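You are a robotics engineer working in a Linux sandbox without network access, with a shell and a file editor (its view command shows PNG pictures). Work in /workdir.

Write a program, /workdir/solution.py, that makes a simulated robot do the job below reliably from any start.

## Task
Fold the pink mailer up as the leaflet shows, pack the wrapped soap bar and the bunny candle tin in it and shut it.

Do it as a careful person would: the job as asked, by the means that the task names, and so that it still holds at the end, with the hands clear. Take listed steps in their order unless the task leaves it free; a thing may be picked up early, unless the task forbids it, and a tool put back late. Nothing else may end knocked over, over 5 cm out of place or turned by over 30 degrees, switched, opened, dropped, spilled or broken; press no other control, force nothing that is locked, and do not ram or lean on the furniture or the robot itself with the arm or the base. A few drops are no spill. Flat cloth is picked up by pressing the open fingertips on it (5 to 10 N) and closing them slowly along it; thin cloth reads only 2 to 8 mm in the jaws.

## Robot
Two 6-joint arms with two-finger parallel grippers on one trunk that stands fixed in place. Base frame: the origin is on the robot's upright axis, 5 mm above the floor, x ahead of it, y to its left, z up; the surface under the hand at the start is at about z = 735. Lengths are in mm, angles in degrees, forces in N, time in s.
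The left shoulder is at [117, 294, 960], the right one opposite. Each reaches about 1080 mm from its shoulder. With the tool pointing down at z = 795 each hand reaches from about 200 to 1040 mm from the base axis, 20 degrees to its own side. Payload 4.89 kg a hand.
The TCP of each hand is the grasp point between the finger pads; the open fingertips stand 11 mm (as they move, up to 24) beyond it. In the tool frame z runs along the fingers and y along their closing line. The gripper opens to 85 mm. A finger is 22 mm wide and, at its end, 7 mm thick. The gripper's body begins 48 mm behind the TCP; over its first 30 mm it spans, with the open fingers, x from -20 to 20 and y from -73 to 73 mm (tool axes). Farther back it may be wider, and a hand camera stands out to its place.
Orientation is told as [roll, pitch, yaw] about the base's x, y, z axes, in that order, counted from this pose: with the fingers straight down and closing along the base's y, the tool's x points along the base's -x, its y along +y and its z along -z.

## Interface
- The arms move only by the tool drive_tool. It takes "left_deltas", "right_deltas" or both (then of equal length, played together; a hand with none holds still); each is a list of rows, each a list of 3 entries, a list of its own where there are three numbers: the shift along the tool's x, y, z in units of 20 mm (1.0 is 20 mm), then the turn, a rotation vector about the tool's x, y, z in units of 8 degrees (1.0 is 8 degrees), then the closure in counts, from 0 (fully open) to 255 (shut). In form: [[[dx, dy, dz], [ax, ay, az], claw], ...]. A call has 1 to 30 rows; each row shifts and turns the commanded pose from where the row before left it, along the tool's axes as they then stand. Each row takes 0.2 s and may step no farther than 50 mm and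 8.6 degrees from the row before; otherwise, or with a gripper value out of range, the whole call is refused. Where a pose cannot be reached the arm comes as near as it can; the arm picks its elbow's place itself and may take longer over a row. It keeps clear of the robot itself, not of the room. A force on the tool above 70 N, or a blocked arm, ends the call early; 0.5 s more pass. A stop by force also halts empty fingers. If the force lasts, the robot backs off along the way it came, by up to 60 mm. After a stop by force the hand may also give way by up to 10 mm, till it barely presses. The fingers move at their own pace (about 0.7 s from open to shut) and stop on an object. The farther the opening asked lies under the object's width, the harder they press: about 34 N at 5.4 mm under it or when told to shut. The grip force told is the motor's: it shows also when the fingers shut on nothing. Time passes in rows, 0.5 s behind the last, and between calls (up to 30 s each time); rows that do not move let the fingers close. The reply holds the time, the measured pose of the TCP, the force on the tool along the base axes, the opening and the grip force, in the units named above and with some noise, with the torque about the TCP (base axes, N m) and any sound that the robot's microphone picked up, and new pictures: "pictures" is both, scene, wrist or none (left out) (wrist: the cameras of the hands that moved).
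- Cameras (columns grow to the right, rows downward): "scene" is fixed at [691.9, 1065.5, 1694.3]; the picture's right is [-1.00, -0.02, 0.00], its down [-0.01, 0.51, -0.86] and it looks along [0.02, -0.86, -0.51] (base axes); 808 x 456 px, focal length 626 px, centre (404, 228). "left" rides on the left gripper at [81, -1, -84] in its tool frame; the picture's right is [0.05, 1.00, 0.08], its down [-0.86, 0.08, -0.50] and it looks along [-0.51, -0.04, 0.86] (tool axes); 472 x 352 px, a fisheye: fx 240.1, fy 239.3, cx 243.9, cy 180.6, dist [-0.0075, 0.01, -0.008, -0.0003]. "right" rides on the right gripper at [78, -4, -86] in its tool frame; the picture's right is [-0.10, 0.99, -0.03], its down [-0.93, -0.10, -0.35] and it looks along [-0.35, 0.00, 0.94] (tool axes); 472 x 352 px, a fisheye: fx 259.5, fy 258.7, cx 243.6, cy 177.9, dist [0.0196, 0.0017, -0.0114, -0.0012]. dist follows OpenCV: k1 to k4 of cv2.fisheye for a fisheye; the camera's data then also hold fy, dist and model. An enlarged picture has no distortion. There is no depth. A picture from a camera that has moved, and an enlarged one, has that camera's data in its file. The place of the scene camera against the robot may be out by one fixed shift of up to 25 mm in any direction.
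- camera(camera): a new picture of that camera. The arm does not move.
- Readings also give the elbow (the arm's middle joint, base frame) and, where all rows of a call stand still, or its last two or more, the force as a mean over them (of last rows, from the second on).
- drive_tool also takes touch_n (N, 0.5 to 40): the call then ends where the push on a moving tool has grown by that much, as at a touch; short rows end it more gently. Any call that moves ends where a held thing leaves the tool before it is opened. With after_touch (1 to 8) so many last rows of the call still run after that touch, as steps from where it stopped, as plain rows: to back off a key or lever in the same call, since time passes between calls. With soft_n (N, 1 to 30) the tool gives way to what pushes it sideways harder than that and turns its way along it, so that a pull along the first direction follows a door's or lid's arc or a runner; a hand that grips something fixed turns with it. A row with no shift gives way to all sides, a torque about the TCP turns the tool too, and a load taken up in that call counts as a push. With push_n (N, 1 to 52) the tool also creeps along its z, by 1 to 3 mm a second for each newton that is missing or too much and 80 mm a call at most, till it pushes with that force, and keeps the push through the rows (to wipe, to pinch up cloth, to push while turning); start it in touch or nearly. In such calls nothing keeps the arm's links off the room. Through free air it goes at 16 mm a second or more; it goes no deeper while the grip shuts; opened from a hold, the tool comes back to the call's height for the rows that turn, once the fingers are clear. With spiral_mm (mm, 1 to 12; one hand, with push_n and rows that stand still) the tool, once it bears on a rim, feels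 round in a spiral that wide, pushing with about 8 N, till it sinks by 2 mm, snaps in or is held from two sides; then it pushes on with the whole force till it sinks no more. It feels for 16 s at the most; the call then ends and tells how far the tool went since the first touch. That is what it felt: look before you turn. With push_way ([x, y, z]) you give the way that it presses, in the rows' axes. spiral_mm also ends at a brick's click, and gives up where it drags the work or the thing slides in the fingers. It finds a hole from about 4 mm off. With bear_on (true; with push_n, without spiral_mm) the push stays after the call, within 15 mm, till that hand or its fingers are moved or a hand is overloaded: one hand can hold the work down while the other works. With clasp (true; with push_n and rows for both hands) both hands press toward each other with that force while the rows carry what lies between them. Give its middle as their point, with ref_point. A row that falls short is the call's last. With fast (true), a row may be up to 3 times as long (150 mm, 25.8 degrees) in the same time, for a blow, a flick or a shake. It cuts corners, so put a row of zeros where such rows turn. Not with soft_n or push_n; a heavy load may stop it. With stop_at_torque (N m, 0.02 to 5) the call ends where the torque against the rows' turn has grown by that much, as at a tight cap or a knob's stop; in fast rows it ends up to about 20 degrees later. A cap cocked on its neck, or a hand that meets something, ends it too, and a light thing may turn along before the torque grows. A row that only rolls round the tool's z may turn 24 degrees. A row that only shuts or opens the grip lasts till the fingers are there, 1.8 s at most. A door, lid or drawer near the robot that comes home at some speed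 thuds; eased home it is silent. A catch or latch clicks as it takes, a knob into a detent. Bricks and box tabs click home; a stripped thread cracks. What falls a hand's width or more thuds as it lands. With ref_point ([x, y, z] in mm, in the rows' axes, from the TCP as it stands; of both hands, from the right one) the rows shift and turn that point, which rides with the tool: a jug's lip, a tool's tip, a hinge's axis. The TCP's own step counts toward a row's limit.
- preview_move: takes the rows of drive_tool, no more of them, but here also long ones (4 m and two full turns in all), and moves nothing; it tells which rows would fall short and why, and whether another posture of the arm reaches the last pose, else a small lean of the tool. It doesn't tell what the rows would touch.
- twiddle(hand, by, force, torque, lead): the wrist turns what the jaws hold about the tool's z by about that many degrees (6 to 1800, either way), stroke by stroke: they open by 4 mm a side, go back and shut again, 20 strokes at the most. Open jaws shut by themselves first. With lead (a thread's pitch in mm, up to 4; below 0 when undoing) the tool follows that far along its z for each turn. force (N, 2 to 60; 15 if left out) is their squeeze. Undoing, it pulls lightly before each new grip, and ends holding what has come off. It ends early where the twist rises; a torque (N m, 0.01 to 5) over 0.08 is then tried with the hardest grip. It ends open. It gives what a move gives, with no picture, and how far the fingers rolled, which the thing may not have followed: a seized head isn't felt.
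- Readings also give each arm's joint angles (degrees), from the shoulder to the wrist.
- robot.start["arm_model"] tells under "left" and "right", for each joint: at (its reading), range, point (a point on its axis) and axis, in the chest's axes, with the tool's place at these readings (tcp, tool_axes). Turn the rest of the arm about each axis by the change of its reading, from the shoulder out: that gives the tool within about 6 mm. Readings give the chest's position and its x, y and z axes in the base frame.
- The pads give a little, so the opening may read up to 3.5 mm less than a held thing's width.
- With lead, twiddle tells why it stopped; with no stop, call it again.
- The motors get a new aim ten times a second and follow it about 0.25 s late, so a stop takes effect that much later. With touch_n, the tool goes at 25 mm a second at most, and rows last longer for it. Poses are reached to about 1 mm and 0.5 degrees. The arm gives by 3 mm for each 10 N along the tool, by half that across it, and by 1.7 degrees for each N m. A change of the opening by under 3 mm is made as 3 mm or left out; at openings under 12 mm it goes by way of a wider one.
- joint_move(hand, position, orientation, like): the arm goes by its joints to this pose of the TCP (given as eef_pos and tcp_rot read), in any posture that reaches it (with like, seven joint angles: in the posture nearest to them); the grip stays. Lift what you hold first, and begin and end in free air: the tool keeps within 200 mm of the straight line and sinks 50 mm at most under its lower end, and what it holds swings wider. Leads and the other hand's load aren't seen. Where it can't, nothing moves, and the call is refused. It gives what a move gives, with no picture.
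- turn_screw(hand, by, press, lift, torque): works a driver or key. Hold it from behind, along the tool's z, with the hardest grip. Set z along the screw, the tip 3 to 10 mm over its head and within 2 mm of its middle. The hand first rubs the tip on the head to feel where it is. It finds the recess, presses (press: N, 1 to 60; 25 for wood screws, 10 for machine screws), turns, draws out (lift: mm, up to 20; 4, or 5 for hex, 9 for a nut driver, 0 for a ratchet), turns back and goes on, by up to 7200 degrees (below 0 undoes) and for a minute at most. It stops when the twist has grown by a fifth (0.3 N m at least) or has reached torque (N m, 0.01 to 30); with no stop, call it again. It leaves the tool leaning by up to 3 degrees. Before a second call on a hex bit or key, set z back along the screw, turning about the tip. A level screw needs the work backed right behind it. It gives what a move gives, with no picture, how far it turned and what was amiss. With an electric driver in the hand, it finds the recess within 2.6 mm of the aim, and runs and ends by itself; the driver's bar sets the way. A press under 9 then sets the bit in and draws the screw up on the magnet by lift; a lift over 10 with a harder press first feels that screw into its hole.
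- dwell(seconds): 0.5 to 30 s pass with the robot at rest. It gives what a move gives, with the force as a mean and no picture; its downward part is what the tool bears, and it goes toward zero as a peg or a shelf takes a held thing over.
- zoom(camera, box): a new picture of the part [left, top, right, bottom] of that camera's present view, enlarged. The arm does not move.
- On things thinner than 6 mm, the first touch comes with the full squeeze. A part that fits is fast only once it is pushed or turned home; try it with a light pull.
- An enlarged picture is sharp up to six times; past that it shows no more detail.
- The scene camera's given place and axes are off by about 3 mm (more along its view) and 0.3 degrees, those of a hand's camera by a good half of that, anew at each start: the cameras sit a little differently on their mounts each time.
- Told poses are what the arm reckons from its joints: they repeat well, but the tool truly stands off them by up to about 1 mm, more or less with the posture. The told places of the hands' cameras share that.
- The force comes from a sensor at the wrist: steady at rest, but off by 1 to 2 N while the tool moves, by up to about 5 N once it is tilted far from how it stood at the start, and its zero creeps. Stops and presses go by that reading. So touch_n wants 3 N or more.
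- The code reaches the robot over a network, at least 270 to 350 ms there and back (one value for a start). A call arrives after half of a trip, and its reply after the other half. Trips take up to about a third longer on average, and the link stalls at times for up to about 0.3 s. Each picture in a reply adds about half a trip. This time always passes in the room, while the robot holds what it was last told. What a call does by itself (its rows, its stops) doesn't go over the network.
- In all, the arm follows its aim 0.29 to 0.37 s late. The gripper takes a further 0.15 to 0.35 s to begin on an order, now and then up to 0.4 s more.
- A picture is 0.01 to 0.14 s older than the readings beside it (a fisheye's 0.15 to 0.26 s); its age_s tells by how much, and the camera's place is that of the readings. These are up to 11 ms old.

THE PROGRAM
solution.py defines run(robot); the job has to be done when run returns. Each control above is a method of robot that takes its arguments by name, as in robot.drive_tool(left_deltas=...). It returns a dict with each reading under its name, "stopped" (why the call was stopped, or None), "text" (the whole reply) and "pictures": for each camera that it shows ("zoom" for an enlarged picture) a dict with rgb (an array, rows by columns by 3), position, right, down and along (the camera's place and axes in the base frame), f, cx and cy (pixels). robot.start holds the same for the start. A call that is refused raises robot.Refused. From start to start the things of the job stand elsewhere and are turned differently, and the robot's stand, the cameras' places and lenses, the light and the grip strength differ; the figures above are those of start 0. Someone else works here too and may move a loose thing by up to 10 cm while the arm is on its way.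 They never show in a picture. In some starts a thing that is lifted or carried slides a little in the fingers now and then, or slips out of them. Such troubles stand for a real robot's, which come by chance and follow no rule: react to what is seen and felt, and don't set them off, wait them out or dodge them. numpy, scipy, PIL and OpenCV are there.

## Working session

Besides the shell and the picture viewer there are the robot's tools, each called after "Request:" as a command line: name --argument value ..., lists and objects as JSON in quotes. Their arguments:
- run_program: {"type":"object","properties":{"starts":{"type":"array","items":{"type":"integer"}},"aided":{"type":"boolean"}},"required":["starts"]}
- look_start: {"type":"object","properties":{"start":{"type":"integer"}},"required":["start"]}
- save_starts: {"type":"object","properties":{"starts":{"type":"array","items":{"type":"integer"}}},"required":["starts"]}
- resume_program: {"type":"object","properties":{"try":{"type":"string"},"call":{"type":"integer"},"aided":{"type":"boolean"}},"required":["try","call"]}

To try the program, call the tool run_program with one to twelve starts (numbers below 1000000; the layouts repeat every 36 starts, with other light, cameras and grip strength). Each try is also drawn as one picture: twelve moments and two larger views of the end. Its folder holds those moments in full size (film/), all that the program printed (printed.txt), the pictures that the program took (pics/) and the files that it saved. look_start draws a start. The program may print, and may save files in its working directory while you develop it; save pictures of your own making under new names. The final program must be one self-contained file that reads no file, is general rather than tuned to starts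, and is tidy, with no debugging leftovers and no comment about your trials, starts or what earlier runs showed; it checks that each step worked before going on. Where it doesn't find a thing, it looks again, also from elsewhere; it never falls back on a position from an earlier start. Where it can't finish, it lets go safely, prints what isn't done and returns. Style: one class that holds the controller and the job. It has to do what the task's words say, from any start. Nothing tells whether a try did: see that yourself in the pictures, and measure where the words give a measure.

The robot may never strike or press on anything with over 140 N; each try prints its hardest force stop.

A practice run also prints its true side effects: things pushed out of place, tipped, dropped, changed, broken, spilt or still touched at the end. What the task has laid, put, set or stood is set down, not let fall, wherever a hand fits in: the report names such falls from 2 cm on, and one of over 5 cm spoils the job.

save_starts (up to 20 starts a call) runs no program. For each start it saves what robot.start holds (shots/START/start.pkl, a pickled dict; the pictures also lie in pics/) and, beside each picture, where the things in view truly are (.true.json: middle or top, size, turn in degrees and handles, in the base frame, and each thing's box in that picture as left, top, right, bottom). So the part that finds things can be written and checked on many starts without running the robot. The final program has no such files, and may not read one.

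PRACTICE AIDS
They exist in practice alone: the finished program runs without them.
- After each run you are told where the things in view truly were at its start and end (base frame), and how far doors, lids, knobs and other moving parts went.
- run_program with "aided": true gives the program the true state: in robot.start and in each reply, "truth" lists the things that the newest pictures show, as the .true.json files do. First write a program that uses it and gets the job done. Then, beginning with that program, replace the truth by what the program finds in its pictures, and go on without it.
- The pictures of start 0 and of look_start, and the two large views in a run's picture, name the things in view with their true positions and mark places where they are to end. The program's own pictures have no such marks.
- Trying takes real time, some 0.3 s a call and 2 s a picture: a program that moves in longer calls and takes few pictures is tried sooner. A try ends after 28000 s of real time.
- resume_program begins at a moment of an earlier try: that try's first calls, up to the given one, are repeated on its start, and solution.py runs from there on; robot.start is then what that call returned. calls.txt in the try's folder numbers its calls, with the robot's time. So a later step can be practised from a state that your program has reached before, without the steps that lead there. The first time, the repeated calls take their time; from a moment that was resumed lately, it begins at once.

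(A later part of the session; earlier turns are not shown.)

```bash
cd /workdir && ls && wc -l src/* && cat src/a_geometry.py src/b_model.py
```

```text
L
L2
__pycache__
dry.py
e1.py
e10.py
e11.py
e12.py
e13.py
e14.py
e15.py
e16.py
e2.py
e3.py
e4.py
e5.py
e6.py
e7.py
e8.py
e9.py
geo.py
last
lib.py
mk
model.py
mont.py
ov.py
pics
prim.py
r2.py
r3.py
rect.py
runs
shots
solution.py
src
start0
t.py
t1.py
t2.py
t3.py
top.py
v
  178 src/a_geometry.py
  214 src/b_model.py
  108 src/c_poses.py
  225 src/d_move.py
  131 src/e_see.py
  856 total
"""Fold the pink mailer, pack the soap bar and the candle tin in it, and shut it.

Lengths are in mm and angles in degrees. A hand is named by its side g: +1 right, -1 left.
The mailer's frame has its origin under the middle of the base, X to the right and Y toward the lid.
A pose is the TCP's position, its rotation matrix and the jaws' opening.
"""
import re
from itertools import product

import cv2
import numpy as np
from scipy import ndimage
from scipy.optimize import least_squares
from scipy.spatial.transform import Rotation

HANDS = (1, -1)
NAME = {1: "right", -1: "left"}


# ---------------------------------------------------------------- geometry

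def vec(*a):
    return np.array(a, float)


def sin(a):
    return np.sin(np.radians(a))


def cos(a):
    return np.cos(np.radians(a))


def norm(v):
    return np.linalg.norm(v, axis=-1)


def wrap(a):
    return (a + 180) % 360 - 180


def turn(x=0.0, y=0.0, z=0.0):
    """Rotation matrix of a rotation vector."""
    return cv2.Rodrigues(np.radians([x, y, z]))[0]


def turn_between(A, B):
    """Rotation vector that leads from A to B, in A's axes."""
    return Rotation.from_matrix(A.T @ B).as_rotvec(degrees=True)


UP = vec(0, 0, 1)
FLIP_X = np.diag([-1.0, 1, 1])
FLIP_Y = np.diag([1.0, -1, 1])


def aim(camera, x=0.0, y=0.0):
    """Fingers down with the camera at this azimuth, the wrist then leaning toward +x and +y."""
    return turn(-y, x) @ turn(z=camera) @ np.diag([1.0, -1, -1])


def unaim(R):
    """The arguments of aim that give R."""
    back = -R[:, 2]
    lean = back[:2] / np.sinc(np.arccos(np.clip(back[2], -1, 1)) / np.pi)
    x, y = np.degrees(lean)
    side = turn(y, -x) @ R[:, 0]
    return vec(np.degrees(np.arctan2(side[1], side[0])), x, y)


def shifted(pose, x=0.0, y=0.0, z=0.0):
    return (pose[0] + vec(x, y, z), *pose[1:])


def opened(pose, opening):
    return pose[0], pose[1], opening


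def placed(frame, pose, g=1):
    """Base-frame pose of a pose given in frame (x, y, z, yaw); mirrored in X for g = -1."""
    p, R = np.asarray(pose[0], float), pose[1]
    if g < 0:
        p, R = p @ FLIP_X, FLIP_X @ R @ FLIP_Y
    B = turn(z=frame[3])
    return (frame[:3] + p @ B.T, B @ R, *pose[2:])


def stacked(poses):
    return np.array([q[0] for q in poses], float), np.array([q[1] for q in poses])


# ---------------------------------------------------------------- the arms

ARM_ROOT = vec(60, 420, 960)
UPPER_ARM, FOREARM, WRIST_ASIDE, WRIST_BACK, TOOL = 425, 392, 134, 100, 242
TRUNK_FRONT = 130
JOINT_RANGE = np.array([[-170, 170], [-95, 112], [-90, 164], [-66, 273], [15, 165], [-175, 175]])
HAND_BALLS = np.array([(0, 0, -18, 28), (0, 35, -58, 30), (0, -35, -58, 30), (82, 0, -100, 26),
                       (45, 0, -118, 22), (-42, 0, -102, 27), (0, 0, -105, 44), (0, 0, -150, 44),
                       (0, 0, -195, 46), (0, 0, -242, 50), (0, 0, -275, 46)], float)
BALL_RADII = np.r_[HAND_BALLS[:, 3], 55, 50, 62, 48, 48, 52, 75, 75]


def posture(g, p, R):
    """For arrays of tool poses: joint angles, spare reach and the centres of balls that cover the arm."""
    balls = p[:, None] + HAND_BALLS[:, :3] @ R.transpose(0, 2, 1)
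    if g > 0:
        p, R = p @ FLIP_Y, FLIP_Y @ R @ FLIP_Y
    z = R[:, :, 2]
    wrist3 = p - TOOL * z - ARM_ROOT
    swing = np.arctan2(wrist3[:, 1], wrist3[:, 0]) + np.arcsin(np.minimum(1, WRIST_ASIDE / norm(wrist3[:, :2])))
    ahead = np.column_stack([np.cos(swing), np.sin(swing), 0 * swing])
    aside = np.cross(UP, ahead)
    link = np.cross(z, aside)
    link /= norm(link)[:, None]
    wrist2 = wrist3 - WRIST_BACK * link
    wrist1 = wrist2 + WRIST_ASIDE * aside
    span = norm(wrist1)
    bend = np.arccos(np.clip((span ** 2 - UPPER_ARM ** 2 - FOREARM ** 2) / (2 * UPPER_ARM * FOREARM), -1, 1))
    pitch = (np.arctan2((wrist1 * ahead).sum(1), wrist1[:, 2])
             - np.arctan2(FOREARM * np.sin(bend), UPPER_ARM + FOREARM * np.cos(bend)))
    joints = np.column_stack([
        -swing, pitch, bend, pitch + bend + np.arctan2(link[:, 2], (link * ahead).sum(1)),
        np.arccos(np.clip(-(z * aside).sum(1), -1, 1)),
        np.arctan2(-(link * R[:, :, 1]).sum(1), -(link * R[:, :, 0]).sum(1))])
    elbow = UPPER_ARM * (ahead * np.sin(pitch)[:, None] + UP * np.cos(pitch)[:, None])
    forearm = [wrist1 + k * (elbow - wrist1) for k in (0, 0.25, 0.5, 0.75, 1)]
    links = ARM_ROOT + np.stack([wrist2, (wrist1 + wrist2) / 2, *forearm, elbow - WRIST_ASIDE * aside], 1)
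    if g > 0:
        links = links @ FLIP_Y
    return np.degrees(joints), UPPER_ARM + FOREARM - span, np.concatenate([balls, links], 1)


def arm_gap(a, b):
    """Least gap between two arms, given by the centres of their balls."""
    gaps = norm(a[..., :, None, :] - b[..., None, :, :]) - BALL_RADII[:, None] - BALL_RADII
    return gaps.min((-1, -2))


def sweep(g, start, goals, step=40):
    """Poses, a row apart, that lead from start through the goals, rolling the way the last joint allows."""
    poses = []
    for goal in goals:
        a, change = unaim(start[1]), wrap(unaim(goal[1]) - unaim(start[1]))
        ways = []
        for extra in (0, -360 * np.sign(change[0])) if abs(change[0]) > 20 else (0,):
            roll = change + vec(extra, 0, 0)
            n = int(np.ceil(max(norm(goal[0] - start[0]) / step, norm(roll) / 7.2, 1)))
            ways.append([(start[0] + k * (goal[0] - start[0]), aim(*(a + k * roll)), goal[2])
                         for k in np.linspace(0, 1, n + 1)])
        if len(ways) > 1:
            ways.sort(key=lambda way: np.abs(np.diff(posture(g, *stacked(way))[0][:, 5])).sum())
        poses += ways[0][1:]
        start = goal
    return poses


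def tip_length(opening):
    """How far the fingertips stand beyond the TCP."""
    return np.sqrt(57.2 ** 2 - (opening / 2 - 5.5) ** 2) - 33


def touching(point, way, R, opening=0, fingers=(-1, 1)):
    """Pose in which the part of the fingertips that leads along way is at point."""
    corners = np.array([(sx * x, sy * (opening / 2 + y), tip_length(opening) - z)
                        for sx in (-1, 1) for sy in fingers
                        for x, y, z in ((11, 0, 0), (11, 6.3, 0), (7.5, 12, 6))]) @ R.T
    lead = corners @ way
    weight = np.exp((lead - lead.max()) / 1.5)
    middle = weight @ corners / weight.sum()
    return point - middle - way * (lead.max() - middle @ way), R, opening


def tip_at(point, R, edge=0):
    """Pose with the middle of the shut fingertips, or their edge toward +-x of the tool, at point."""
    return vec(*point) - R @ vec(11 * edge, 0, 24), R, 0


# ---------------------------------------------------------------- the mailer

CARD = 2.8
HALF_WIDTH, HALF_DEPTH, WALL, LID = 93.2, 51.5, 63.0, 99.5
BLANK_MIDDLE = vec(0, 50, 0)
ITEMS = {"tin": (52, 52, 18, 0.8), "soap": (81, 51, 21, 0.93)}  # length, width, height, share of that box filled
MAP_MIDDLE, MAP_HALF, MAP_STEP = (700, 0), (600, 1000), 10


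def make_panels():
    """name: (parent, point on the hinge, hinge axis, outline in the flat blank)."""
    def whole(half):
        return np.array(half + [(-x, y) for x, y in half[::-1]], float)

    panels = {
        "base": (None, None, None, whole([(93.2, -51.5), (93.2, 51.5)])),
        "front": ("base", (0, -51.5), (-1, 0), whole([(5, -105), (10.5, -114.3), (90.6, -114.3), (90.6, -51.5)])),
        "back": ("base", (0, 51.5), (1, 0), whole([(90.6, 51.5), (90.6, 114.5)])),
        "lid": ("back", (0, 114.5), (1, 0), whole([(82.6, 114.5), (82.6, 214)])),
        "tuck": ("lid", (0, 214), (1, 0),
                 whole([(77.5, 214), (77.5, 249), (75.8, 257.2), (71, 264.4), (64, 269.1), (55.5, 270.8)]))}
    ear = np.array([(89.9, 54.8), (133.5, 54.8), (137.4, 58.7), (137.4, 96.5), (112.5, 111), (89.9, 112.5)])
    for g in HANDS:
        for name, parent, hinge, outline in (
                ("front ear", "front", 89.9, ear * (1, -1)),
                ("back ear", "back", 89.9, ear),
                ("outer", "base", 93.2, [(93.2, -53), (156.3, -53), (156.3, 53), (93.2, 53)]),
                ("rim", ("outer", g), 156.3, [(156.3, -48.8), (163.2, -48.5), (163.2, 48.5), (156.3, 48.8)]),
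                ("inner", ("rim", g), 163.2, [(163.2, -48.5), (224, -45.7), (224, -9.5), (227, -8), (227, 8),
                                              (224, 9.5), (224, 45.7), (163.2, 48.5)]),
                ("wing", "lid", 82, [(82, 117.3), (91, 118.3), (100, 122), (109, 128), (118, 136), (127, 147),
                                     (136, 159.3), (136, 188.5), (82, 207.7)])):
            panels[name, g] = (parent, (g * hinge, 0), (0, -g), np.array(outline) * (g, 1))
    return panels


PANELS = make_panels()


def make_edge_samples():
    """Points along both faces' outlines: their panel's index, their place and the outline's direction."""
    samples = []
    for index, (_, _, _, outline) in enumerate(PANELS.values()):
        for a, b in zip(outline, np.roll(outline, -1, 0)):
            n = int(norm(b - a) / 6)
            samples += [(index, *(a + (b - a) * (i + 0.5) / n), z, *((b - a) / norm(b - a)), 0)
                        for i in range(n) for z in (-CARD / 2, CARD / 2)]
    samples = np.array(samples)
    return samples[:, 0].astype(int), samples[:, 1:4], samples[:, 4:]


EDGE_PANEL, EDGE_POINT, EDGE_WAY = make_edge_samples()


def panel_frames(frame, folds):
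    """name: (rotation, shift) that take a flat panel to its place, for these fold angles."""
    frames = {"base": (turn(z=frame[3]), frame[:3] + UP * CARD / 2)}
    for name, (parent, hinge, axis, _) in PANELS.items():
        if parent:
            R, t = frames[parent]
            Q, h = turn(*(vec(*axis) * folds.get(name, 0))), vec(*hinge, 0)
            frames[name] = (R @ Q, t + R @ (h - Q @ h))
    return frames


def folded(frame, folds, panel, points):
    """Places of points of the flat blank that lie on the panels with these indices."""
    R, t = (np.array(part)[panel] for part in zip(*panel_frames(frame, folds).values()))
    return np.einsum("nij,nj->ni", R, points) + t


def silhouette(frame, folds, to_pixels, shape):
    """Mask of the mailer in a picture of this shape."""
    mask = np.zeros(shape[:2], np.uint8)
    for name, (R, t) in panel_frames(frame, folds).items():
        corners = PANELS[name][3]
        steps = np.linspace(0, 1, 4, endpoint=False)[:, None]
        ring = (corners[:, None] + steps * (np.roll(corners, -1, 0) - corners)[:, None]).reshape(-1, 2)
        for z in np.linspace(-CARD / 2, CARD / 2, 4):
            pixels = to_pixels(ring @ R[:, :2].T + t + z * R[:, 2])
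            cv2.fillPoly(mask, [np.round(pixels * 16).astype(np.int32)], 1, shift=4)
    return mask


# ---------------------------------------------------------------- pictures

def project(view, points, mount=np.zeros(6)):
    """Pixels of base-frame points; mount corrects the camera's place and turn, in the tool's axes."""
    axes = turn(*view["tool"] @ mount[3:]) @ np.column_stack([view["right"], view["down"], view["along"]])
    x, y, z = np.moveaxis((points - view["position"] - view["tool"] @ mount[:3]) @ axes, -1, 0)
    if view.get("model") == "fisheye":
        r = np.hypot(x, y) + 1e-9
        angle = np.minimum(np.arctan2(r, z), 1.4)
        scale = angle * np.polyval([*view["dist"][::-1], 1], angle ** 2) / r
    else:
        scale = 1 / np.maximum(z, 1)
    return np.stack([view["cx"] + view["f"] * scale * x,
                     view["cy"] + view.get("fy", view["f"]) * scale * y], -1)


def sample(image, pixels):
    """Values of a float image at an array (rows, columns, 2) of pixels; NaN outside it."""
    return cv2.remap(image, pixels.astype(np.float32), None, cv2.INTER_LINEAR, borderValue=(np.nan,) * 4)


def make_view(picture, g, pose):
    """Adds to a hand's picture its log colours and its paleness, 0 on wood and 1 on card; NaN on the robot."""
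    rgb = cv2.GaussianBlur(picture["rgb"].astype(np.float32), (0, 0), 0.7)
    red = rgb[..., 0]
    hidden = ndimage.binary_opening(red < 0.33 * np.percentile(red, 70), np.ones((4, 4))).astype(np.uint8)
    p, R, opening = pose
    view = dict(picture, hand=g, tool=R)
    for side in (-1, 1):
        finger = np.array([(x, side * (opening / 2 + y), tip_length(opening) - z)
                           for x in (-12, 12) for y, z in ((-1, -1), (9, -1), (14, 7), (32, 50), (-1, 50))])
        cv2.fillConvexPoly(hidden, cv2.convexHull(project(view, p + finger @ R.T).astype(np.int32)), 1)
    colour = np.log(rgb + 6)
    colour[ndimage.binary_dilation(hidden, iterations=4)] = np.nan
    yellow = colour[..., 1] - colour[..., 2]
    card = min(np.nanpercentile(yellow, 2), 0.08)
    wood = np.median(np.append(yellow[yellow > card + 0.13], card + 0.25))
    return dict(view, colour=colour, pale=((wood - yellow) / (wood - card)).astype(np.float32))


def plane_grid(middle, half, step):
    """Level grid of points round middle: rows go along y and columns along x."""
    x, y = np.meshgrid(*(np.arange(-h, h + 0.1, step) for h in np.broadcast_to(half, 2)))
    return np.asarray(middle, float) + np.dstack([x, y, 0 * x])


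def mean_of_known(layers, fill):
    """Mean over the first axis of what is not NaN."""
    count = np.isfinite(layers).sum(0)
    return np.where(count, np.nansum(layers, 0) / np.maximum(count, 1), fill).astype(np.float32)


def match_edges(view, mount, frame, folds, reach):
    """Pairs the mailer's predicted outline with the card's edge in the picture, up to reach mm away.

    Returns the indices of the edge samples that found a partner, the partners' pixels, the outward
    normals scaled to mm a pixel, and how many samples should have been in sight.
    """
    points = folded(frame, folds, EDGE_PANEL, EDGE_POINT)
    pixels = project(view, points, mount)
    way = project(view, folded(frame, folds, EDGE_PANEL, EDGE_POINT + EDGE_WAY), mount) - pixels
    normal = way[:, ::-1] * (1, -1) / (norm(way)[:, None] + 1e-9)
    mask = silhouette(frame, folds, lambda q: 4 * project(view, q, mount), 4 * np.array(view["pale"].shape))
    cover = sample(mask.astype(np.float32), 4 * (pixels[:, None] + vec(-4, -0.5, 0.5, 4)[:, None] * normal[:, None]))
    ahead = (cover[:, 2] + cover[:, 3] < 0.5) & (cover[:, 0] > 0.5)
    behind = (cover[:, 0] + cover[:, 1] < 0.5) & (cover[:, 3] > 0.5)
    normal[behind] *= -1
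    index = np.flatnonzero(ahead | behind)
    if not len(index):
        return index, pixels[:0], normal[:0], 0
    pixels, normal = pixels[index], normal[index]
    scale = norm(points[index] - view["position"]) / view["f"]
    along = np.arange(-40, 40.1, 0.5)
    profile = sample(view["pale"], pixels[:, None] + along[:, None] * normal[:, None])
    kernel = np.r_[np.ones(7), 0, -np.ones(7)] / 7
    step = ndimage.correlate1d(np.clip(profile, -0.1, 1.1), kernel, axis=1)
    in_sight = np.isfinite(step[:, len(along) // 2])
    away = np.abs(along) * scale[:, None] / (reach + 1.5 * scale[:, None])
    step = np.nan_to_num(step) * (away < 1) * (1 - 0.3 * away)
    best = np.clip(step.argmax(1), 8, len(along) - 9)
    found = in_sight & (step.max(1) > 0.25)
    near = np.take_along_axis(profile, best[:, None] + np.arange(-8, 9), 1)
    inside, outside = near[:, :4].mean(1, keepdims=True), near[:, -4:].mean(1, keepdims=True)
    share = np.clip((near[:, 4:-4] - outside) / np.maximum(inside - outside, 0.1), 0.15, 0.85)
    offset = along[best] + (share - 0.5).sum(1) * 0.5 / 0.7
    found &= np.isfinite(offset)
    partners = pixels + offset[:, None] * normal
    return index[found], partners[found], (normal * scale[:, None])[found], in_sight.sum()


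def standing_out(colours, window):
    """How much whiter than the table round it each cell of a grid of log colours is."""
    white = colours @ vec(-1, 1, 0.6)
    known = np.isfinite(white)
    if not known.any():
        return white
    nearest = ndimage.distance_transform_edt(~known, return_distances=False, return_indices=True)
    level = np.median(white[known])
    coded = np.clip((white[tuple(nearest)] - level) * 100 + 128, 0, 255).astype(np.uint8)
    return white - level - (cv2.medianBlur(coded, window) - 128.0) / 100


def outline_of(name, length, width, n=48):
    """Points round the top of the soap or the tin, and their outward normals."""
    angle = (np.arange(n) + 0.5) * 360 / n
    circle = np.column_stack([cos(angle), sin(angle), 0 * angle])
    if name == "tin":
        return circle * width / 2, circle
    square = circle / np.abs(circle).max(1, keepdims=True)
    return square * vec(length, width, 0) / 2, np.trunc(square * 1.001)


def white_blobs(white, grid):
    """Compact white patches of a level grid, as (middle, yaw, length, width, share of that box filled, contrast)."""
    step = grid[0, 1, 0] - grid[0, 0, 0]
    smooth = cv2.GaussianBlur(white, (0, 0), 12 / step)
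    closed = ndimage.grey_closing(white, size=2 * round(4 / step) + 1)
    peaks = (smooth == ndimage.maximum_filter(smooth, round(70 / step))) & (smooth > 0.08)
    blobs = []
    for peak in map(tuple, np.argwhere(peaks)):
        labels = ndimage.label(ndimage.binary_fill_holes(closed > 0.62 * smooth[peak]))[0]
        cells = grid[labels == labels[peak]][:, :2]
        if labels[peak] and 800 < len(cells) * step ** 2 < 8000:
            middle, (a, b), yaw = cv2.minAreaRect(cells.astype(np.float32))
            a, b = a + step / 2, b + step / 2
            filled = len(cells) * step ** 2 / (a * b)
            blobs.append((vec(*middle), yaw + 90 * (b > a), max(a, b), min(a, b), filled, smooth[peak]))
    return blobs
```

```bash
cd /workdir && cat src/c_poses.py src/d_move.py
```

```text
# ---------------------------------------------------------------- the right hand's poses in the mailer's frame

HOME = (vec(265, -10, 190), aim(-45), 0)
LOOKOUT = (vec(135, -5, 290), aim(0, 20), 85)
CALIBRATION = [(vec(-10, 40, 260), aim(-165), 85), (vec(0, -20, 280), aim(-90, 0, -12), 85), LOOKOUT]
LEDGE = aim(180, 50)


def pressing(x, y, z, R):
    return touching(vec(x, y, z), -UP, R)


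HOLD_BASE = pressing(0, -12, CARD, aim(-90, 30))
HOLD_SIDE = pressing(160, 0, CARD, aim(0, 30))
HOLD_INSIDE = pressing(40, 12, CARD, aim(-48, 4.6, -17))
HOLD_RIM = pressing(97, -24, 62, aim(0, 20, -5))


def blend(table, x):
    """Row of a table, interpolated at x in its first column."""
    table = np.array(table, float)
    return [np.interp(x, table[:, 0], column) for column in table.T[1:]]


def wall_face(x, side, angle, radius):
    """Point on the outside of the front (side -1) or back (+1) wall, folded to this angle."""
    return vec(x, side * (HALF_DEPTH + radius * cos(angle) + CARD / 2 * sin(angle)),
               radius * sin(angle) + CARD / 2 * (1 - cos(angle)))


def front_pinch(camera, lean, tilt=0, lift=0):
    return (vec(0, -HALF_DEPTH - 34 * sin(tilt), CARD / 2 + 34 * cos(tilt) + lift),
            turn(tilt) @ aim(camera, lean), 0)


def under_lid(angle, x=58):
    return tip_at((x, HALF_DEPTH + 200 * cos(angle), CARD / 2 + 200 * sin(angle)), LEDGE, 1)


def ear_push(side, angle):
    """Fingertips low on the outside of a front (side -1) or back (+1) ear."""
    R = aim(*blend([(-30, 35, 38, 18), (0, 35, 40, 12), (30, 25, 38, 0), (60, 0, 28, -10), (90, -30, 16, -16),
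                    (120, -50, 8, -18), (150, -70, 4, -22), (175, -85, 2, -25)] if side > 0 else
                   [(-30, -110, -5, -24), (0, -110, 4, -22), (30, -120, 18, -24), (60, -135, 27, -17),
                    (90, -145, 20, -9), (120, -135, 12, -5), (150, -115, 7, -3), (175, -95, 2, -2)], angle))
    along, way = vec(cos(angle), -side * sin(angle), 0), vec(-sin(angle), -side * cos(angle), 0)
    p = touching(vec(89.9, side * HALF_DEPTH, 0) + 37 * along - CARD / 2 * way, way, R)[0]
    return vec(p[0], p[1], pressing(0, 0, 7, R)[0][2]), R, 0


def inner_face(outer, rim, slope, radius, y):
    """Point on the inner side wall's outside, and the way to push it, for these angles of the side."""
    way = vec(-sin(slope), 0, cos(slope))
    parts = ((WALL, outer), (6.9, outer + rim), (radius, slope))
    return vec(HALF_WIDTH, y, CARD / 2) + sum(n * vec(cos(a), 0, sin(a)) for n, a in parts) - CARD / 2 * way, way


def straddle(slope, radius, lean, forward, camera=-90):
    """One finger on the inner side wall and, once that has come over, the other outside the outer wall."""
    R = turn(forward * -camera / 90) @ aim(camera, lean)
    point, way = inner_face(90, np.interp(slope, (235, 270), (12, 60)), slope, radius,
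                            -21 * (1 + camera / 90) + (forward - 6) * 0.55)
    opening = max(0, (95 - point[0]) / cos(lean) * np.interp(slope, (140, 175), (0, 1)))
    return touching(point, way, R, opening, (-np.sign(R[0, 1]),) if opening else (-1, 1))


def astride(height, opening):
    """Jaws either side of a rolled side wall, with the palm at about this height."""
    return vec(90, 25, height - 50.4), aim(-90, 0, -35), opening


def wing_push(angle):
    R = aim(-90, *blend([(-20, 20, 8), (0, 20, 5), (45, 26, 5), (90, 30, -15), (120, 20, -32), (170, 3, -38)], angle))
    along, way = vec(cos(angle), -sin(angle), 0), vec(-sin(angle), -cos(angle), 0)
    hinge = vec(82, np.interp(angle, (-20, 0, 60, 120, 160), (55, 46, 44, 54, 60)), 112)
    return touching(hinge + 42 * along - CARD / 2 * way, way, R)


def tuck_drag(lean, bend, radius):
    """Front finger of the open jaws on the tuck flap, with the lid leaning forward by lean."""
    way = vec(0, -cos(lean + bend), -sin(lean + bend))
    point = vec(20, 49, 64.4) + sum(n * vec(0, -sin(a), cos(a)) for n, a in ((LID, lean), (radius, lean + bend)))
    return touching(point - CARD / 2 * way, way, aim(0), 50, (1,))


def lid_close(forward, height, lean):
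    """Open jaws over the lid's front fold, the front fingertip this far from the lid's hinge."""
    R = aim(0, 0, -lean)
    return vec(20, 50.2 - forward, 64.4 + height) - R @ vec(0, 25, tip_length(50)), R, 50


def item_grip(name, camera, lean, opening):
    """Jaws round the top of the soap or the tin, in a frame under its middle with Y along it."""
    _, width, height, _ = ITEMS[name]
    R = aim(camera, 0, -lean)
    return vec(0, 0, height - 11.5) - R[:, 2] * tip_length(width), R, opening


EVERY_HAND = stacked([HOME, *CALIBRATION, HOLD_SIDE, HOLD_INSIDE, tip_at((242, -21, 0), aim(0)), astride(50, 9),
                      *(ear_push(side, angle) for side in (-1, 1) for angle in (-30, 60, 160)),
                      shifted(ear_push(1, -30), 30, 14, 30), shifted(wing_push(-20), 60, 0, 30), wing_push(158)])
LID_HAND = stacked([tip_at((0, 290, 0), aim(-90)), under_lid(5, 92), under_lid(70), under_lid(144),
                    tip_at((20, 0, 30), aim(180, 10)), lid_close(130, -12, 0), tuck_drag(-8, 25, 46)])
FLOOR_NEEDED = np.array([(x, y, 0) for half, near, far in ((260, -55, 55), (165, -95, 115), (140, 115, 210), (110, 210, 275),
                                                           (20, 275, 305))
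                         for x in np.linspace(-half, half, half // 12 + 2) for y in np.linspace(near, far, 6)])


class MailerJob:
    """The controller and the job."""

    def __init__(self, robot):
        self.robot = robot
        self.reading = robot.start
        self.pose = {g: self.measured(g) for g in HANDS}
        self.clicks = 0
        self.mount = {g: np.zeros(6) for g in HANDS}
        self.frame = vec(700, 0, 740, 0)
        self.folds = {}
        self.items = {}
        self.table = self.heights = self.distances = self.spot = self.lid_hand = None

    # ------------------------------------------------------------ moving

    def measured(self, g):
        angles = self.reading[NAME[g] + "_tcp_rot"]
        R = Rotation.from_euler("xyz", angles, degrees=True).as_matrix() @ aim(180)
        return vec(*self.reading[NAME[g] + "_eef_pos"]), R, min(self.reading[NAME[g] + "_opening"], 85)

    def force(self, g):
        return vec(*self.reading[NAME[g] + "_contact_force"])

    def local(self, point, g=1):
        """A base-frame point in the mailer's frame, mirrored for the left hand."""
        return (point - self.frame[:3]) @ turn(z=self.frame[3]) * vec(g, 1, 1)

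    def play(self, ways, rest=0, **options):
        """Drives the hands through poses that are a row apart, then rests; tells whether a touch ended it."""
        count = max(map(len, ways.values())) + rest
        ways = {g: (way + way[-1:] * count)[:count] for g, way in ways.items()}
        done = 0
        while done < count:
            deltas = {}
            for g, way in ways.items():
                rows = deltas[NAME[g] + "_deltas"] = []
                for goal in way[done:done + 30]:
                    p, R, _ = self.pose[g]
                    rows.append([((goal[0] - p) @ R / 20).tolist(), (turn_between(R, goal[1]) / 8).tolist(),
                                 int(np.clip(round(255 - 3 * goal[2]), 0, 255))])
                    self.pose[g] = goal
            try:
                self.reading = self.robot.drive_tool(**deltas, **options)
                stop = self.reading["stopped"] or ("out of reach" in self.reading["text"] and "out of reach")
                self.clicks += "click" in self.reading["text"]
            except self.robot.Refused as refusal:
                stop = f"refused: {refusal}"
            if not stop:
                done += 30
                continue
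            # After any stop both hands go on from their measured poses.
            ways = {g: ways.get(g, [self.pose[g]] * count) for g in HANDS}
            self.pose = {g: opened(self.measured(g), self.pose[g][2]) for g in HANDS}
            row = re.search(r"row (\d+)", stop)
            if "held thing" in stop and row:
                done = min(done + int(row[1]), count - 1)
            elif "touch_n" in options and "reach" not in stop:
                return True
            else:
                raise RuntimeError(f"a move was stopped ({stop})")
        return False

    def drive(self, g, *goals, step=40, **options):
        """Moves a hand through base-frame poses, at most step mm a row."""
        return self.play({g: sweep(g, self.pose[g], goals, step)}, **options)

    def move(self, g, *goals, **options):
        """Moves a hand through poses of the mailer's frame, mirrored for the left hand."""
        return self.drive(g, *(placed(self.frame, goal, g) for goal in goals), **options)

    def grip(self, g, opening):
        """Sets the jaws and returns the opening that they reach."""
        self.drive(g, opened(self.pose[g], opening), rest=3)
        return self.measured(g)[2]

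    def rise(self, g, height):
        """Lifts a hand straight up, till its TCP is this high above the table."""
        lack = self.frame[2] + height - self.pose[g][0][2]
        if lack > 1:
            self.drive(g, shifted(self.pose[g], z=lack), step=25)

    def travel(self, goals):
        """Takes both hands through free air, together or in turn, whichever keeps them farther apart."""
        ways = {g: [self.pose[g]] + sweep(g, self.pose[g], [goals.get(g, self.pose[g])]) for g in HANDS}
        balls = {g: posture(g, *stacked(ways[g]))[2] for g in HANDS}
        rows = np.arange(len(ways[1]) + len(ways[-1]))

        def gap(waits):
            return min(60, arm_gap(*(balls[g][np.clip(rows - waits[g], 0, len(ways[g]) - 1)] for g in HANDS)).min())

        waits = max(({1: 0, -1: 0}, {1: len(ways[-1]), -1: 0}, {1: 0, -1: len(ways[1])}), key=gap)
        self.play({g: ways[g][:1] * waits[g] + ways[g][1:] for g in HANDS}, rest=1)

    def hold(self, g, pose, force=45):
        """Brings a hand down on a base-frame pose and leaves it pressing there."""
        self.drive(g, shifted(pose, z=14))
        self.drive(g, shifted(pose, z=-0.3 * force), step=6)
        for _ in range(3):
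            felt = self.force(g)
            if abs(felt[2] - force) < 4:
                return
            self.drive(g, shifted(self.pose[g], *0.35 * felt[:2], 0.45 * (felt[2] - force)), step=6)
        if self.force(g)[2] < force / 2:
            raise RuntimeError("the holding hand found nothing to press on")

    def withdraw(self):
        """Lets go and lifts both hands clear."""
        for g in HANDS:
            if self.measured(g)[2] > 1.5:
                self.grip(g, min(85, self.measured(g)[2] + 16))
            self.rise(g, 200)

    # ------------------------------------------------------------ planning

    def room(self, g, p, R):
        """Room to spare in each of these poses, against the arm's limits and all that stands round it."""
        joints, reach, balls = posture(g, p, R)
        heights = balls[..., 2] - self.frame[2]
        gaps = [heights, self.on_table(balls)[..., 1], self.clearance(balls)]
        gaps += [np.hypot(np.maximum(norm(balls[..., :2] - place[:2]) - ITEMS[name][0] / 2, 0), heights - 10)
                 for name, place in self.items.items()]
        gaps = np.min(gaps, 0) - BALL_RADII
        from_trunk = (balls[:, :-5, 0] - BALL_RADII[:-5]).min(1) - TRUNK_FRONT
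        from_stops = np.minimum(joints - JOINT_RANGE[:, 0], JOINT_RANGE[:, 1] - joints).min(1)
        return np.min([gaps[:, 1:].min(1), reach - 5, from_trunk, 5 * from_stops], 0), balls

    def room_along(self, g, way):
        """Least room on a way of poses; none if the last joint would have to pass its stop."""
        rolls = posture(g, *stacked(way))[0][:, 5]
        return self.room(g, *stacked(way))[0].min() - 1000 * (np.abs(np.diff(rolls)).max() > 180)

    def clearance(self, points):
        """Distance of points from the mapped things."""
        cells = (points - vec(*np.subtract(MAP_MIDDLE, MAP_HALF), self.frame[2])) / MAP_STEP
        return ndimage.map_coordinates(self.distances, np.moveaxis(cells, -1, 0)[::-1], order=1, mode="nearest")

    def parking(self, g, way):
        """Pose for a hand that keeps it clear of the other hand's way."""
        spots = [(vec(x, -g * y, self.frame[2] + 330), aim(180), self.pose[g][2])
                 for x in (340, 420, 500) for y in range(0, 750, 50)]
        room, balls = self.room(g, *stacked(spots))
        gap = arm_gap(balls[:, None], posture(-g, *stacked(way))[2]).min(1)
        detour = norm(stacked(spots)[0] - self.pose[g][0])
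        return spots[np.argmax(np.minimum(np.minimum(2 * room, gap), 90) - detour / 50)]

    def plan_spot(self):
        """Chooses where to fold, so that both hands have room, and which hand does the lid."""
        plans = []
        for depth, left, skew in product(range(85, 330, 20), range(470, 660, 20), (0, 0.5, 1)):
            spot = vec(*placed(self.table, (vec(depth, left, 0), np.eye(3)))[0], skew * self.table[3] - 90)
            floor = placed(spot, (FLOOR_NEEDED, np.eye(3)))[0]
            corners = placed(spot, (vec(0, -HALF_DEPTH, 0) + np.outer(HANDS, (240, 0, 0)), np.eye(3)))[0]
            room = min(self.clearance(floor).min(), self.on_table(corners).min() + 10,
                       *(self.room(g, *placed(spot, EVERY_HAND, g))[0].min() for g in HANDS))
            crowding = sum(np.interp(self.floor_gap(name, place, spot), (0, 1, 20), (14, 4, 0))
                           for name, place in self.items.items())
            for g in HANDS:
                least = min(room, self.room(g, *placed(spot, LID_HAND, g))[0].min(), 35)
                plans.append((least - crowding - abs(spot[0] - 560) / 40 - abs(spot[1]) / 80, g, *spot))
        _, self.lid_hand, *spot = max(plans)
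        self.spot = vec(*spot)
        return max(plans)[0]

    @staticmethod
    def floor_gap(name, place, spot):
        """Gap between an item and the floor that the folding needs."""
        return norm(placed(spot, (FLOOR_NEEDED, np.eye(3)))[0] - place[:3]).min() - 0.58 * ITEMS[name][0]

    def plan_front_wall(self):
        """Room, lifting hand, X and camera azimuth of its finger, and the other hand's holding pose."""
        leans = np.array(list(product((25, 35, 43, 50), range(-15, 200, 15), range(0, 360, 30))))
        holds = stacked([pressing(0, 90, CARD, aim(way + spin, lean * cos(way), lean * sin(way)))
                         for lean, way, spin in leans])
        plans = []
        for g, x, camera in product(HANDS, (-60, -24, 24, 60), (-90, 90)):
            way = [placed(self.frame, tip_at((x, y, z), aim(camera)))
                   for y, z in ((-135, 190), (-135, 0), (-62, 55), (-10, 28))]
            p, R = placed(self.frame, shifted(holds, x))
            room, balls = self.room(-g, p, R)
            room = np.minimum(room, self.room(-g, p + 120 * UP, R)[0])
            room = np.minimum(room, arm_gap(balls[:, None], posture(g, *stacked(way))[2]).min(1))
            room = np.minimum(room, min(self.room_along(g, way), 30))
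            merit = room - np.abs(leans[:, 0] - 33) / 3 - 3 * np.abs(sin(leans[:, 2])) - abs(x) / 12 - camera / 40
            i = merit.argmax()
            plans.append((merit[i], room[i], g, x, camera, (p[i], R[i], 0)))
        return max(plans, key=lambda plan: plan[0])[1:]

    def plan_carry(self):
        """Room, hand and way for taking the blank by its front wall to the folding spot."""
        here, there = self.blank_middle(), placed(self.spot, (BLANK_MIDDLE, np.eye(3)))[0]
        there[2] = here[2]
        short = wrap(self.spot[3] - self.frame[3])
        plans = []
        for g, camera, lean, swing in product(HANDS, (0, 180), (0, -20, 20), (short, short - 360 * np.sign(short))):
            frames = []
            for k in np.linspace(0, 1, int(abs(swing) / 12) + 2):
                yaw = self.frame[3] + k * swing
                frames.append(vec(*here + k * (there - here) - turn(z=yaw) @ BLANK_MIDDLE, yaw))
            down, up = front_pinch(camera, lean), front_pinch(camera, lean, 19, 36)
            way = [placed(frames[0], down), *(placed(frame, up) for frame in frames), placed(frames[-1], down)]
            room = min(self.room_along(g, [shifted(way[0], z=90), *way]), 30)
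            plans.append((room - abs(lean) / 4 - abs(swing) / 20, room, g, way))
        return max(plans, key=lambda plan: plan[0])[1:]

    def plan_pack(self, name, place, frame):
        """Room, hand and way (over the item, round it, up, ..., over the mailer in frame) for packing an item."""
        x, y, _ = (place[:3] - frame[:3]) @ turn(z=frame[3])
        yaws = range(0, 360, 30) if name == "tin" else (place[3] - 90, place[3] + 90)
        plans = []
        for g, yaw, camera, lean in product(HANDS, yaws, (-90, 90), (14, 20, 28)):
            grip = item_grip(name, camera, lean, 85)
            at_item = placed(vec(*place[:3], yaw), grip)
            way = [shifted(at_item, z=120), at_item, shifted(at_item, z=36)]
            room = min(self.room(g, *stacked(way))[0].min(), 30)
            if room > 0:
                side = g if abs(x) < 100 else np.sign(x)
                stops = [(side * 250, max(y, 160), 36)] if y > 0 and abs(x) < 250 else []
                stops += [(side * 240, -25, 75), (side * 150, -25, 80), (0, -25, 80)]
                way += sweep(g, way[-1], [placed(frame, shifted(grip, *stop)) for stop in stops], 30)
                room = min(self.room_along(g, way), 30)
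            plans.append((room - abs(lean - 20) / 2 - camera / 20 - len(way) / 5 + 4 * np.sign(g * x),
                          room, g, grip, way))
        return max(plans, key=lambda plan: plan[0])[1:]
```

```bash
cd /workdir && cat src/e_see.py; cat t3.py t.py
```

```text
    # ------------------------------------------------------------ seeing

    def photo(self, g):
        picture = self.robot.camera(camera=NAME[g])["pictures"][NAME[g]]
        return make_view(picture, g, self.measured(g))

    def seen(self, view, layer, points):
        return sample(view[layer], project(view, points, self.mount[view["hand"]]))

    def mailer_mask(self, view, folds):
        return silhouette(self.frame, folds, lambda q: project(view, q, self.mount[view["hand"]]), view["pale"].shape)

    def without_mailer(self, view):
        blank = np.where(cv2.dilate(self.mailer_mask(view, self.folds), np.ones((9, 9))), np.float32("nan"), 0)
        return dict(view, pale=view["pale"] + blank, colour=view["colour"] + blank[..., None])

    def fit(self, views, free=(), reach=(12, 5, 2.5), level=False, calibrate=False):
        """Fits the mailer's frame and the folds named in free to the outline in the views.

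        With level the table's height is fitted too, with calibrate the cameras' mounts.
        Returns the share of the outline in sight that agrees with the model.
        """
        start = np.r_[self.frame, self.mount[1], self.mount[-1], [self.folds.get(name, 0) for name in free]]
        spread = np.r_[30, 30, 20 * level, 10, np.tile([2, 2, 2, 0.2, 0.2, 0.2], 2) * calibrate, [12] * len(free)]
        loose = spread > 0

        def adopt(x):
            state = start.copy()
            state[loose] += x[1:] * spread[loose]
            self.frame, self.mount = state[:4], {1: state[4:10], -1: state[10:16]}
            self.folds.update(zip(free, state[16:]))

        def misses(x):
            adopt(x)
            points = folded(self.frame, self.folds, EDGE_PANEL, EDGE_POINT)
            return np.concatenate([
                ((partners - project(view, points[index], self.mount[view["hand"]])) * normal).sum(1)
                - 0.5 * x[0] * norm(normal) for view, (index, partners, normal, _) in zip(views, matches)])

        def cost(x):
            miss = misses(x)
            return np.r_[0.8 * miss / np.sqrt(1 + np.abs(miss) * 4 / limit), x]

        best = np.zeros(1 + loose.sum())
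        for limit in reach:
            matches = [match_edges(view, self.mount[view["hand"]], self.frame, self.folds, limit) for view in views]
            best = least_squares(cost, best, max_nfev=10).x
            adopt(best)
        return (np.abs(misses(best)) < 0.8 * reach[-1]).sum() / max(40, sum(match[3] for match in matches))

    def search(self, views, middle, half, yaws):
        """Sets the frame to where the mailer's shape covers the pale part of the views best."""
        step = 5
        grid = plane_grid((*middle[:2], self.frame[2]), np.add(half, 320), step)
        pale = mean_of_known([np.clip(self.seen(view, "pale", grid), 0, 1) for view in views], 0.5) - 0.5
        eye = views[-1]["position"] - vec(*middle[:2], self.frame[2])

        def shadow(points):
            return (eye + (points - eye) * eye[2] / np.maximum(eye[2] - points[:, 2:], 30))[:, :2] / step + 64

        found = []
        for yaw in yaws:
            shape = silhouette(vec(0, 0, 0, yaw), self.folds, shadow, (129, 129))
            pattern = 2.0 * shape - cv2.dilate(shape, np.ones((13, 13)))
            _, score, _, at = cv2.minMaxLoc(cv2.matchTemplate(pale, pattern.astype(np.float32), cv2.TM_CCORR))
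            found.append((score, *grid[at[1] + 64, at[0] + 64], yaw))
        self.frame = vec(*max(found)[1:])

    def find_table(self, views):
        """Finds the table's front right corner as a frame: x runs to the back and y to the left."""
        middle = self.blank_middle()
        grid = plane_grid(middle, 1100, 4)
        mix = np.float32([[0.33, 2, 0], [0.33, -2, 1.5], [0.33, 0, -1.5]])
        layers = [cv2.GaussianBlur(self.seen(view, "colour", grid) @ mix, (9, 9), 2) for view in views]
        slopes = [mean_of_known([np.gradient(layer, axis=axis) for layer in layers], 0) for axis in (1, 0)]

        def strongest_line(azimuth, distances, extent):
            normal, along = vec(cos(azimuth), sin(azimuth)), vec(-sin(azimuth), cos(azimuth))
            cells = (1100 - distances[:, None, None] * normal + np.arange(*extent, 8)[:, None] * along) / 4
            across = sum(k * np.nan_to_num(sample(slope, cells)) for k, slope in zip(normal, slopes))
            strength = norm(np.median(across, 1))
            return strength.max(), distances[strength.argmax()] * normal

        corners = []
        for yaw in np.arange(-42, 42, 0.5):
            front = strongest_line(yaw, np.arange(80, 560, 2), (-300, 600))
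            right = strongest_line(yaw + 90, np.arange(200, 800, 2), (-400, 150))
            corners.append((front[0] * right[0], *(middle[:2] - front[1] - right[1]), middle[2], yaw))
        self.table = vec(*max(corners)[1:])

    def find_items(self, views, middle, half, step):
        """Notes the places of the soap and the tin in this part of the table; returns those it saw."""
        grid = plane_grid((*middle[:2], self.frame[2] + 19), half, step)
        window = 2 * round(120 / step) + 1
        white = mean_of_known([standing_out(self.seen(self.without_mailer(view), "colour", grid), window)
                               for view in views], 0)
        blobs = [blob for blob in white_blobs(white, grid) if self.on_table(blob[0]).min() > 10]
        found = []
        for name, (length, width, height, fill) in ITEMS.items():
            unlike = [np.hypot(np.hypot(b[2] / length - 1, b[3] / width - 1), b[4] - fill)
                      + norm(b[0] - middle[:2]) / 4000 + 0.02 / b[5] for b in blobs]
            if blobs and min(unlike) < 0.5:
                place, yaw = blobs.pop(np.argmin(unlike))[:2]
                self.items[name] = vec(*place, self.frame[2], yaw)
                found.append(name)
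        return found

    def map_things(self, views):
        """Maps how high other things may stand: pale ones are carved, and the far table counts as cluttered."""
        views = [self.without_mailer(view) for view in views]
        grid = plane_grid((*MAP_MIDDLE, self.frame[2]), MAP_HALF, MAP_STEP)
        standing = (self.on_table(grid) > 70).all(-1)
        self.heights = 130.0 * standing * (norm(grid - self.blank_middle()) > 590)
        for place in self.items.values():
            standing &= norm(grid - place[:3]) > 60
        for height in range(0, 360, 30):
            pale = np.fmin.reduce([self.seen(view, "pale", grid + UP * height) for view in views]) > 0.5
            pale = ndimage.binary_fill_holes(ndimage.binary_closing(pale, iterations=2))
            standing &= ndimage.binary_opening(pale, np.ones((2, 2)))
            self.heights = np.maximum(self.heights, (height + 30) * standing)
        solid = np.arange(0, 700, MAP_STEP)[:, None, None] < self.heights
        solid[0, 0, 0] = True
        self.distances = (ndimage.distance_transform_edt(~solid) - 0.5) * MAP_STEP

    def on_table(self, points):
        """How far points are from the table's front edge and from its right edge."""
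        return (points[..., :2] - self.table[:2]) @ turn(z=self.table[3])[:2, :2]

    def blank_middle(self):
        return self.frame[:3] + turn(z=self.frame[3]) @ BLANK_MIDDLE

import pickle,glob,json,time,os,sys
exec(''.join(open(f).read() for f in sorted(glob.glob('src/[a-e]*.py'))))
np.set_printoptions(precision=0,suppress=True,linewidth=200)
def truth(s):
    return {t['name']:t for f in glob.glob(f'shots/{s}/pics/*.true.json') for t in json.load(open(f))['things']}
class Rb: pass
def job(s):
    r=Rb(); r.start=S=pickle.load(open(f'shots/{s}/start.pkl','rb')); j=MailerJob(r); T=truth(s)
    if os.path.exists(f'/tmp/j{s}.pkl'): j.__dict__.update(pickle.load(open(f'/tmp/j{s}.pkl','rb'))); return j
    W=[make_view(S['pictures'][NAME[g]],g,j.measured(g)) for g in HANDS]
    m=T['pink mailer']; z=m['foot_top_z'][0]; j.frame=vec(*m['centre'][:2],z,m['yaw'])
    j.items={n:vec(*T[k]['centre'][:2],z,T[k]['yaw']) for n,k in (('tin','bunny candle tin'),('soap','wrapped soap bar'))}
    j.find_table(W+[make_view(S['pictures']['scene'],1,j.measured(1))]); j.map_things(W)
    pickle.dump({k:v for k,v in j.__dict__.items() if k in('frame','items','table','heights','distances')},open(f'/tmp/j{s}.pkl','wb')); return j
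if __name__=='__main__':
  for s in range(36):
    j=job(s); t=time.time(); q=j.plan_spot(); f=j.plan_front_wall(); c=j.plan_carry()
    P=[j.plan_pack(n,p,j.spot) for n,p in j.items.items()]
    print(s,j.on_table(j.blank_middle()),'spot %d'%q,j.spot[[0,1,3]],j.on_table(j.spot),j.lid_hand,[int(j.floor_gap(n,p,j.spot)) for n,p in j.items.items()],'| fw %d g%d x%d c%d'%f[:4],unaim(turn(z=-j.frame[3])@f[4][1]),'| carry %d %d'%c[:2],len(c[2]),'| pack',[(int(p[0]),p[1]) for p in P],'%.0f'%(time.time()-t))
import pickle
exec(open('src/a_geometry.py').read()+open('src/b_model.py').read())
def load(s):
    P,T=pickle.load(open(f'runs/033_start{s}/survey.pkl','rb')); S=pickle.load(open(f'shots/{s}/start.pkl','rb'))
    poses=[(vec(*S[h+'_eef_pos']),aim(180),85) for h in ('left','right')]+[(vec(x,y,1170),aim(180,t),85) for t,x in ((14,450),(-16,560)) for y in (220,-220)]
    return [make_view(p,(-1,1)[i%2],poses[i]) for i,p in enumerate(P)],T
SS=(1,4,5,6,10,13,17,19,22,28,29,31)
if __name__=='__main__':
  ims=[]
  for s in SS:
    W,T=load(s); z=T['pink mailer']['foot_top_z'][0]
    G=plane_grid((700,-50,z+19),(520,900),4)
    a=mean_of_known([standing_out(sample(v['colour'],project(v,G)),61) for v in W],0)*2
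    G[...,2]=z; L=[]
    for v in W:
        C=cv2.GaussianBlur(sample(v['colour'],project(v,G))@np.float32([[.33,2,0],[.33,-2,1.5],[.33,0,-1.5]]),(7,7),1.2)
        gy,gx=np.gradient(C,axis=(0,1)); L.append(np.minimum(norm(np.hypot(gx,gy)),0.04)*25)
    b=mean_of_known(L,0)
    ims.append(np.hstack([x.T[::-1,::-1] for x in (a,b)]))
  cv2.imwrite('v/a.png',(255*np.clip(np.vstack([np.hstack(ims[i:i+2]) for i in range(0,12,2)]),0,1)).astype(np.uint8))
```

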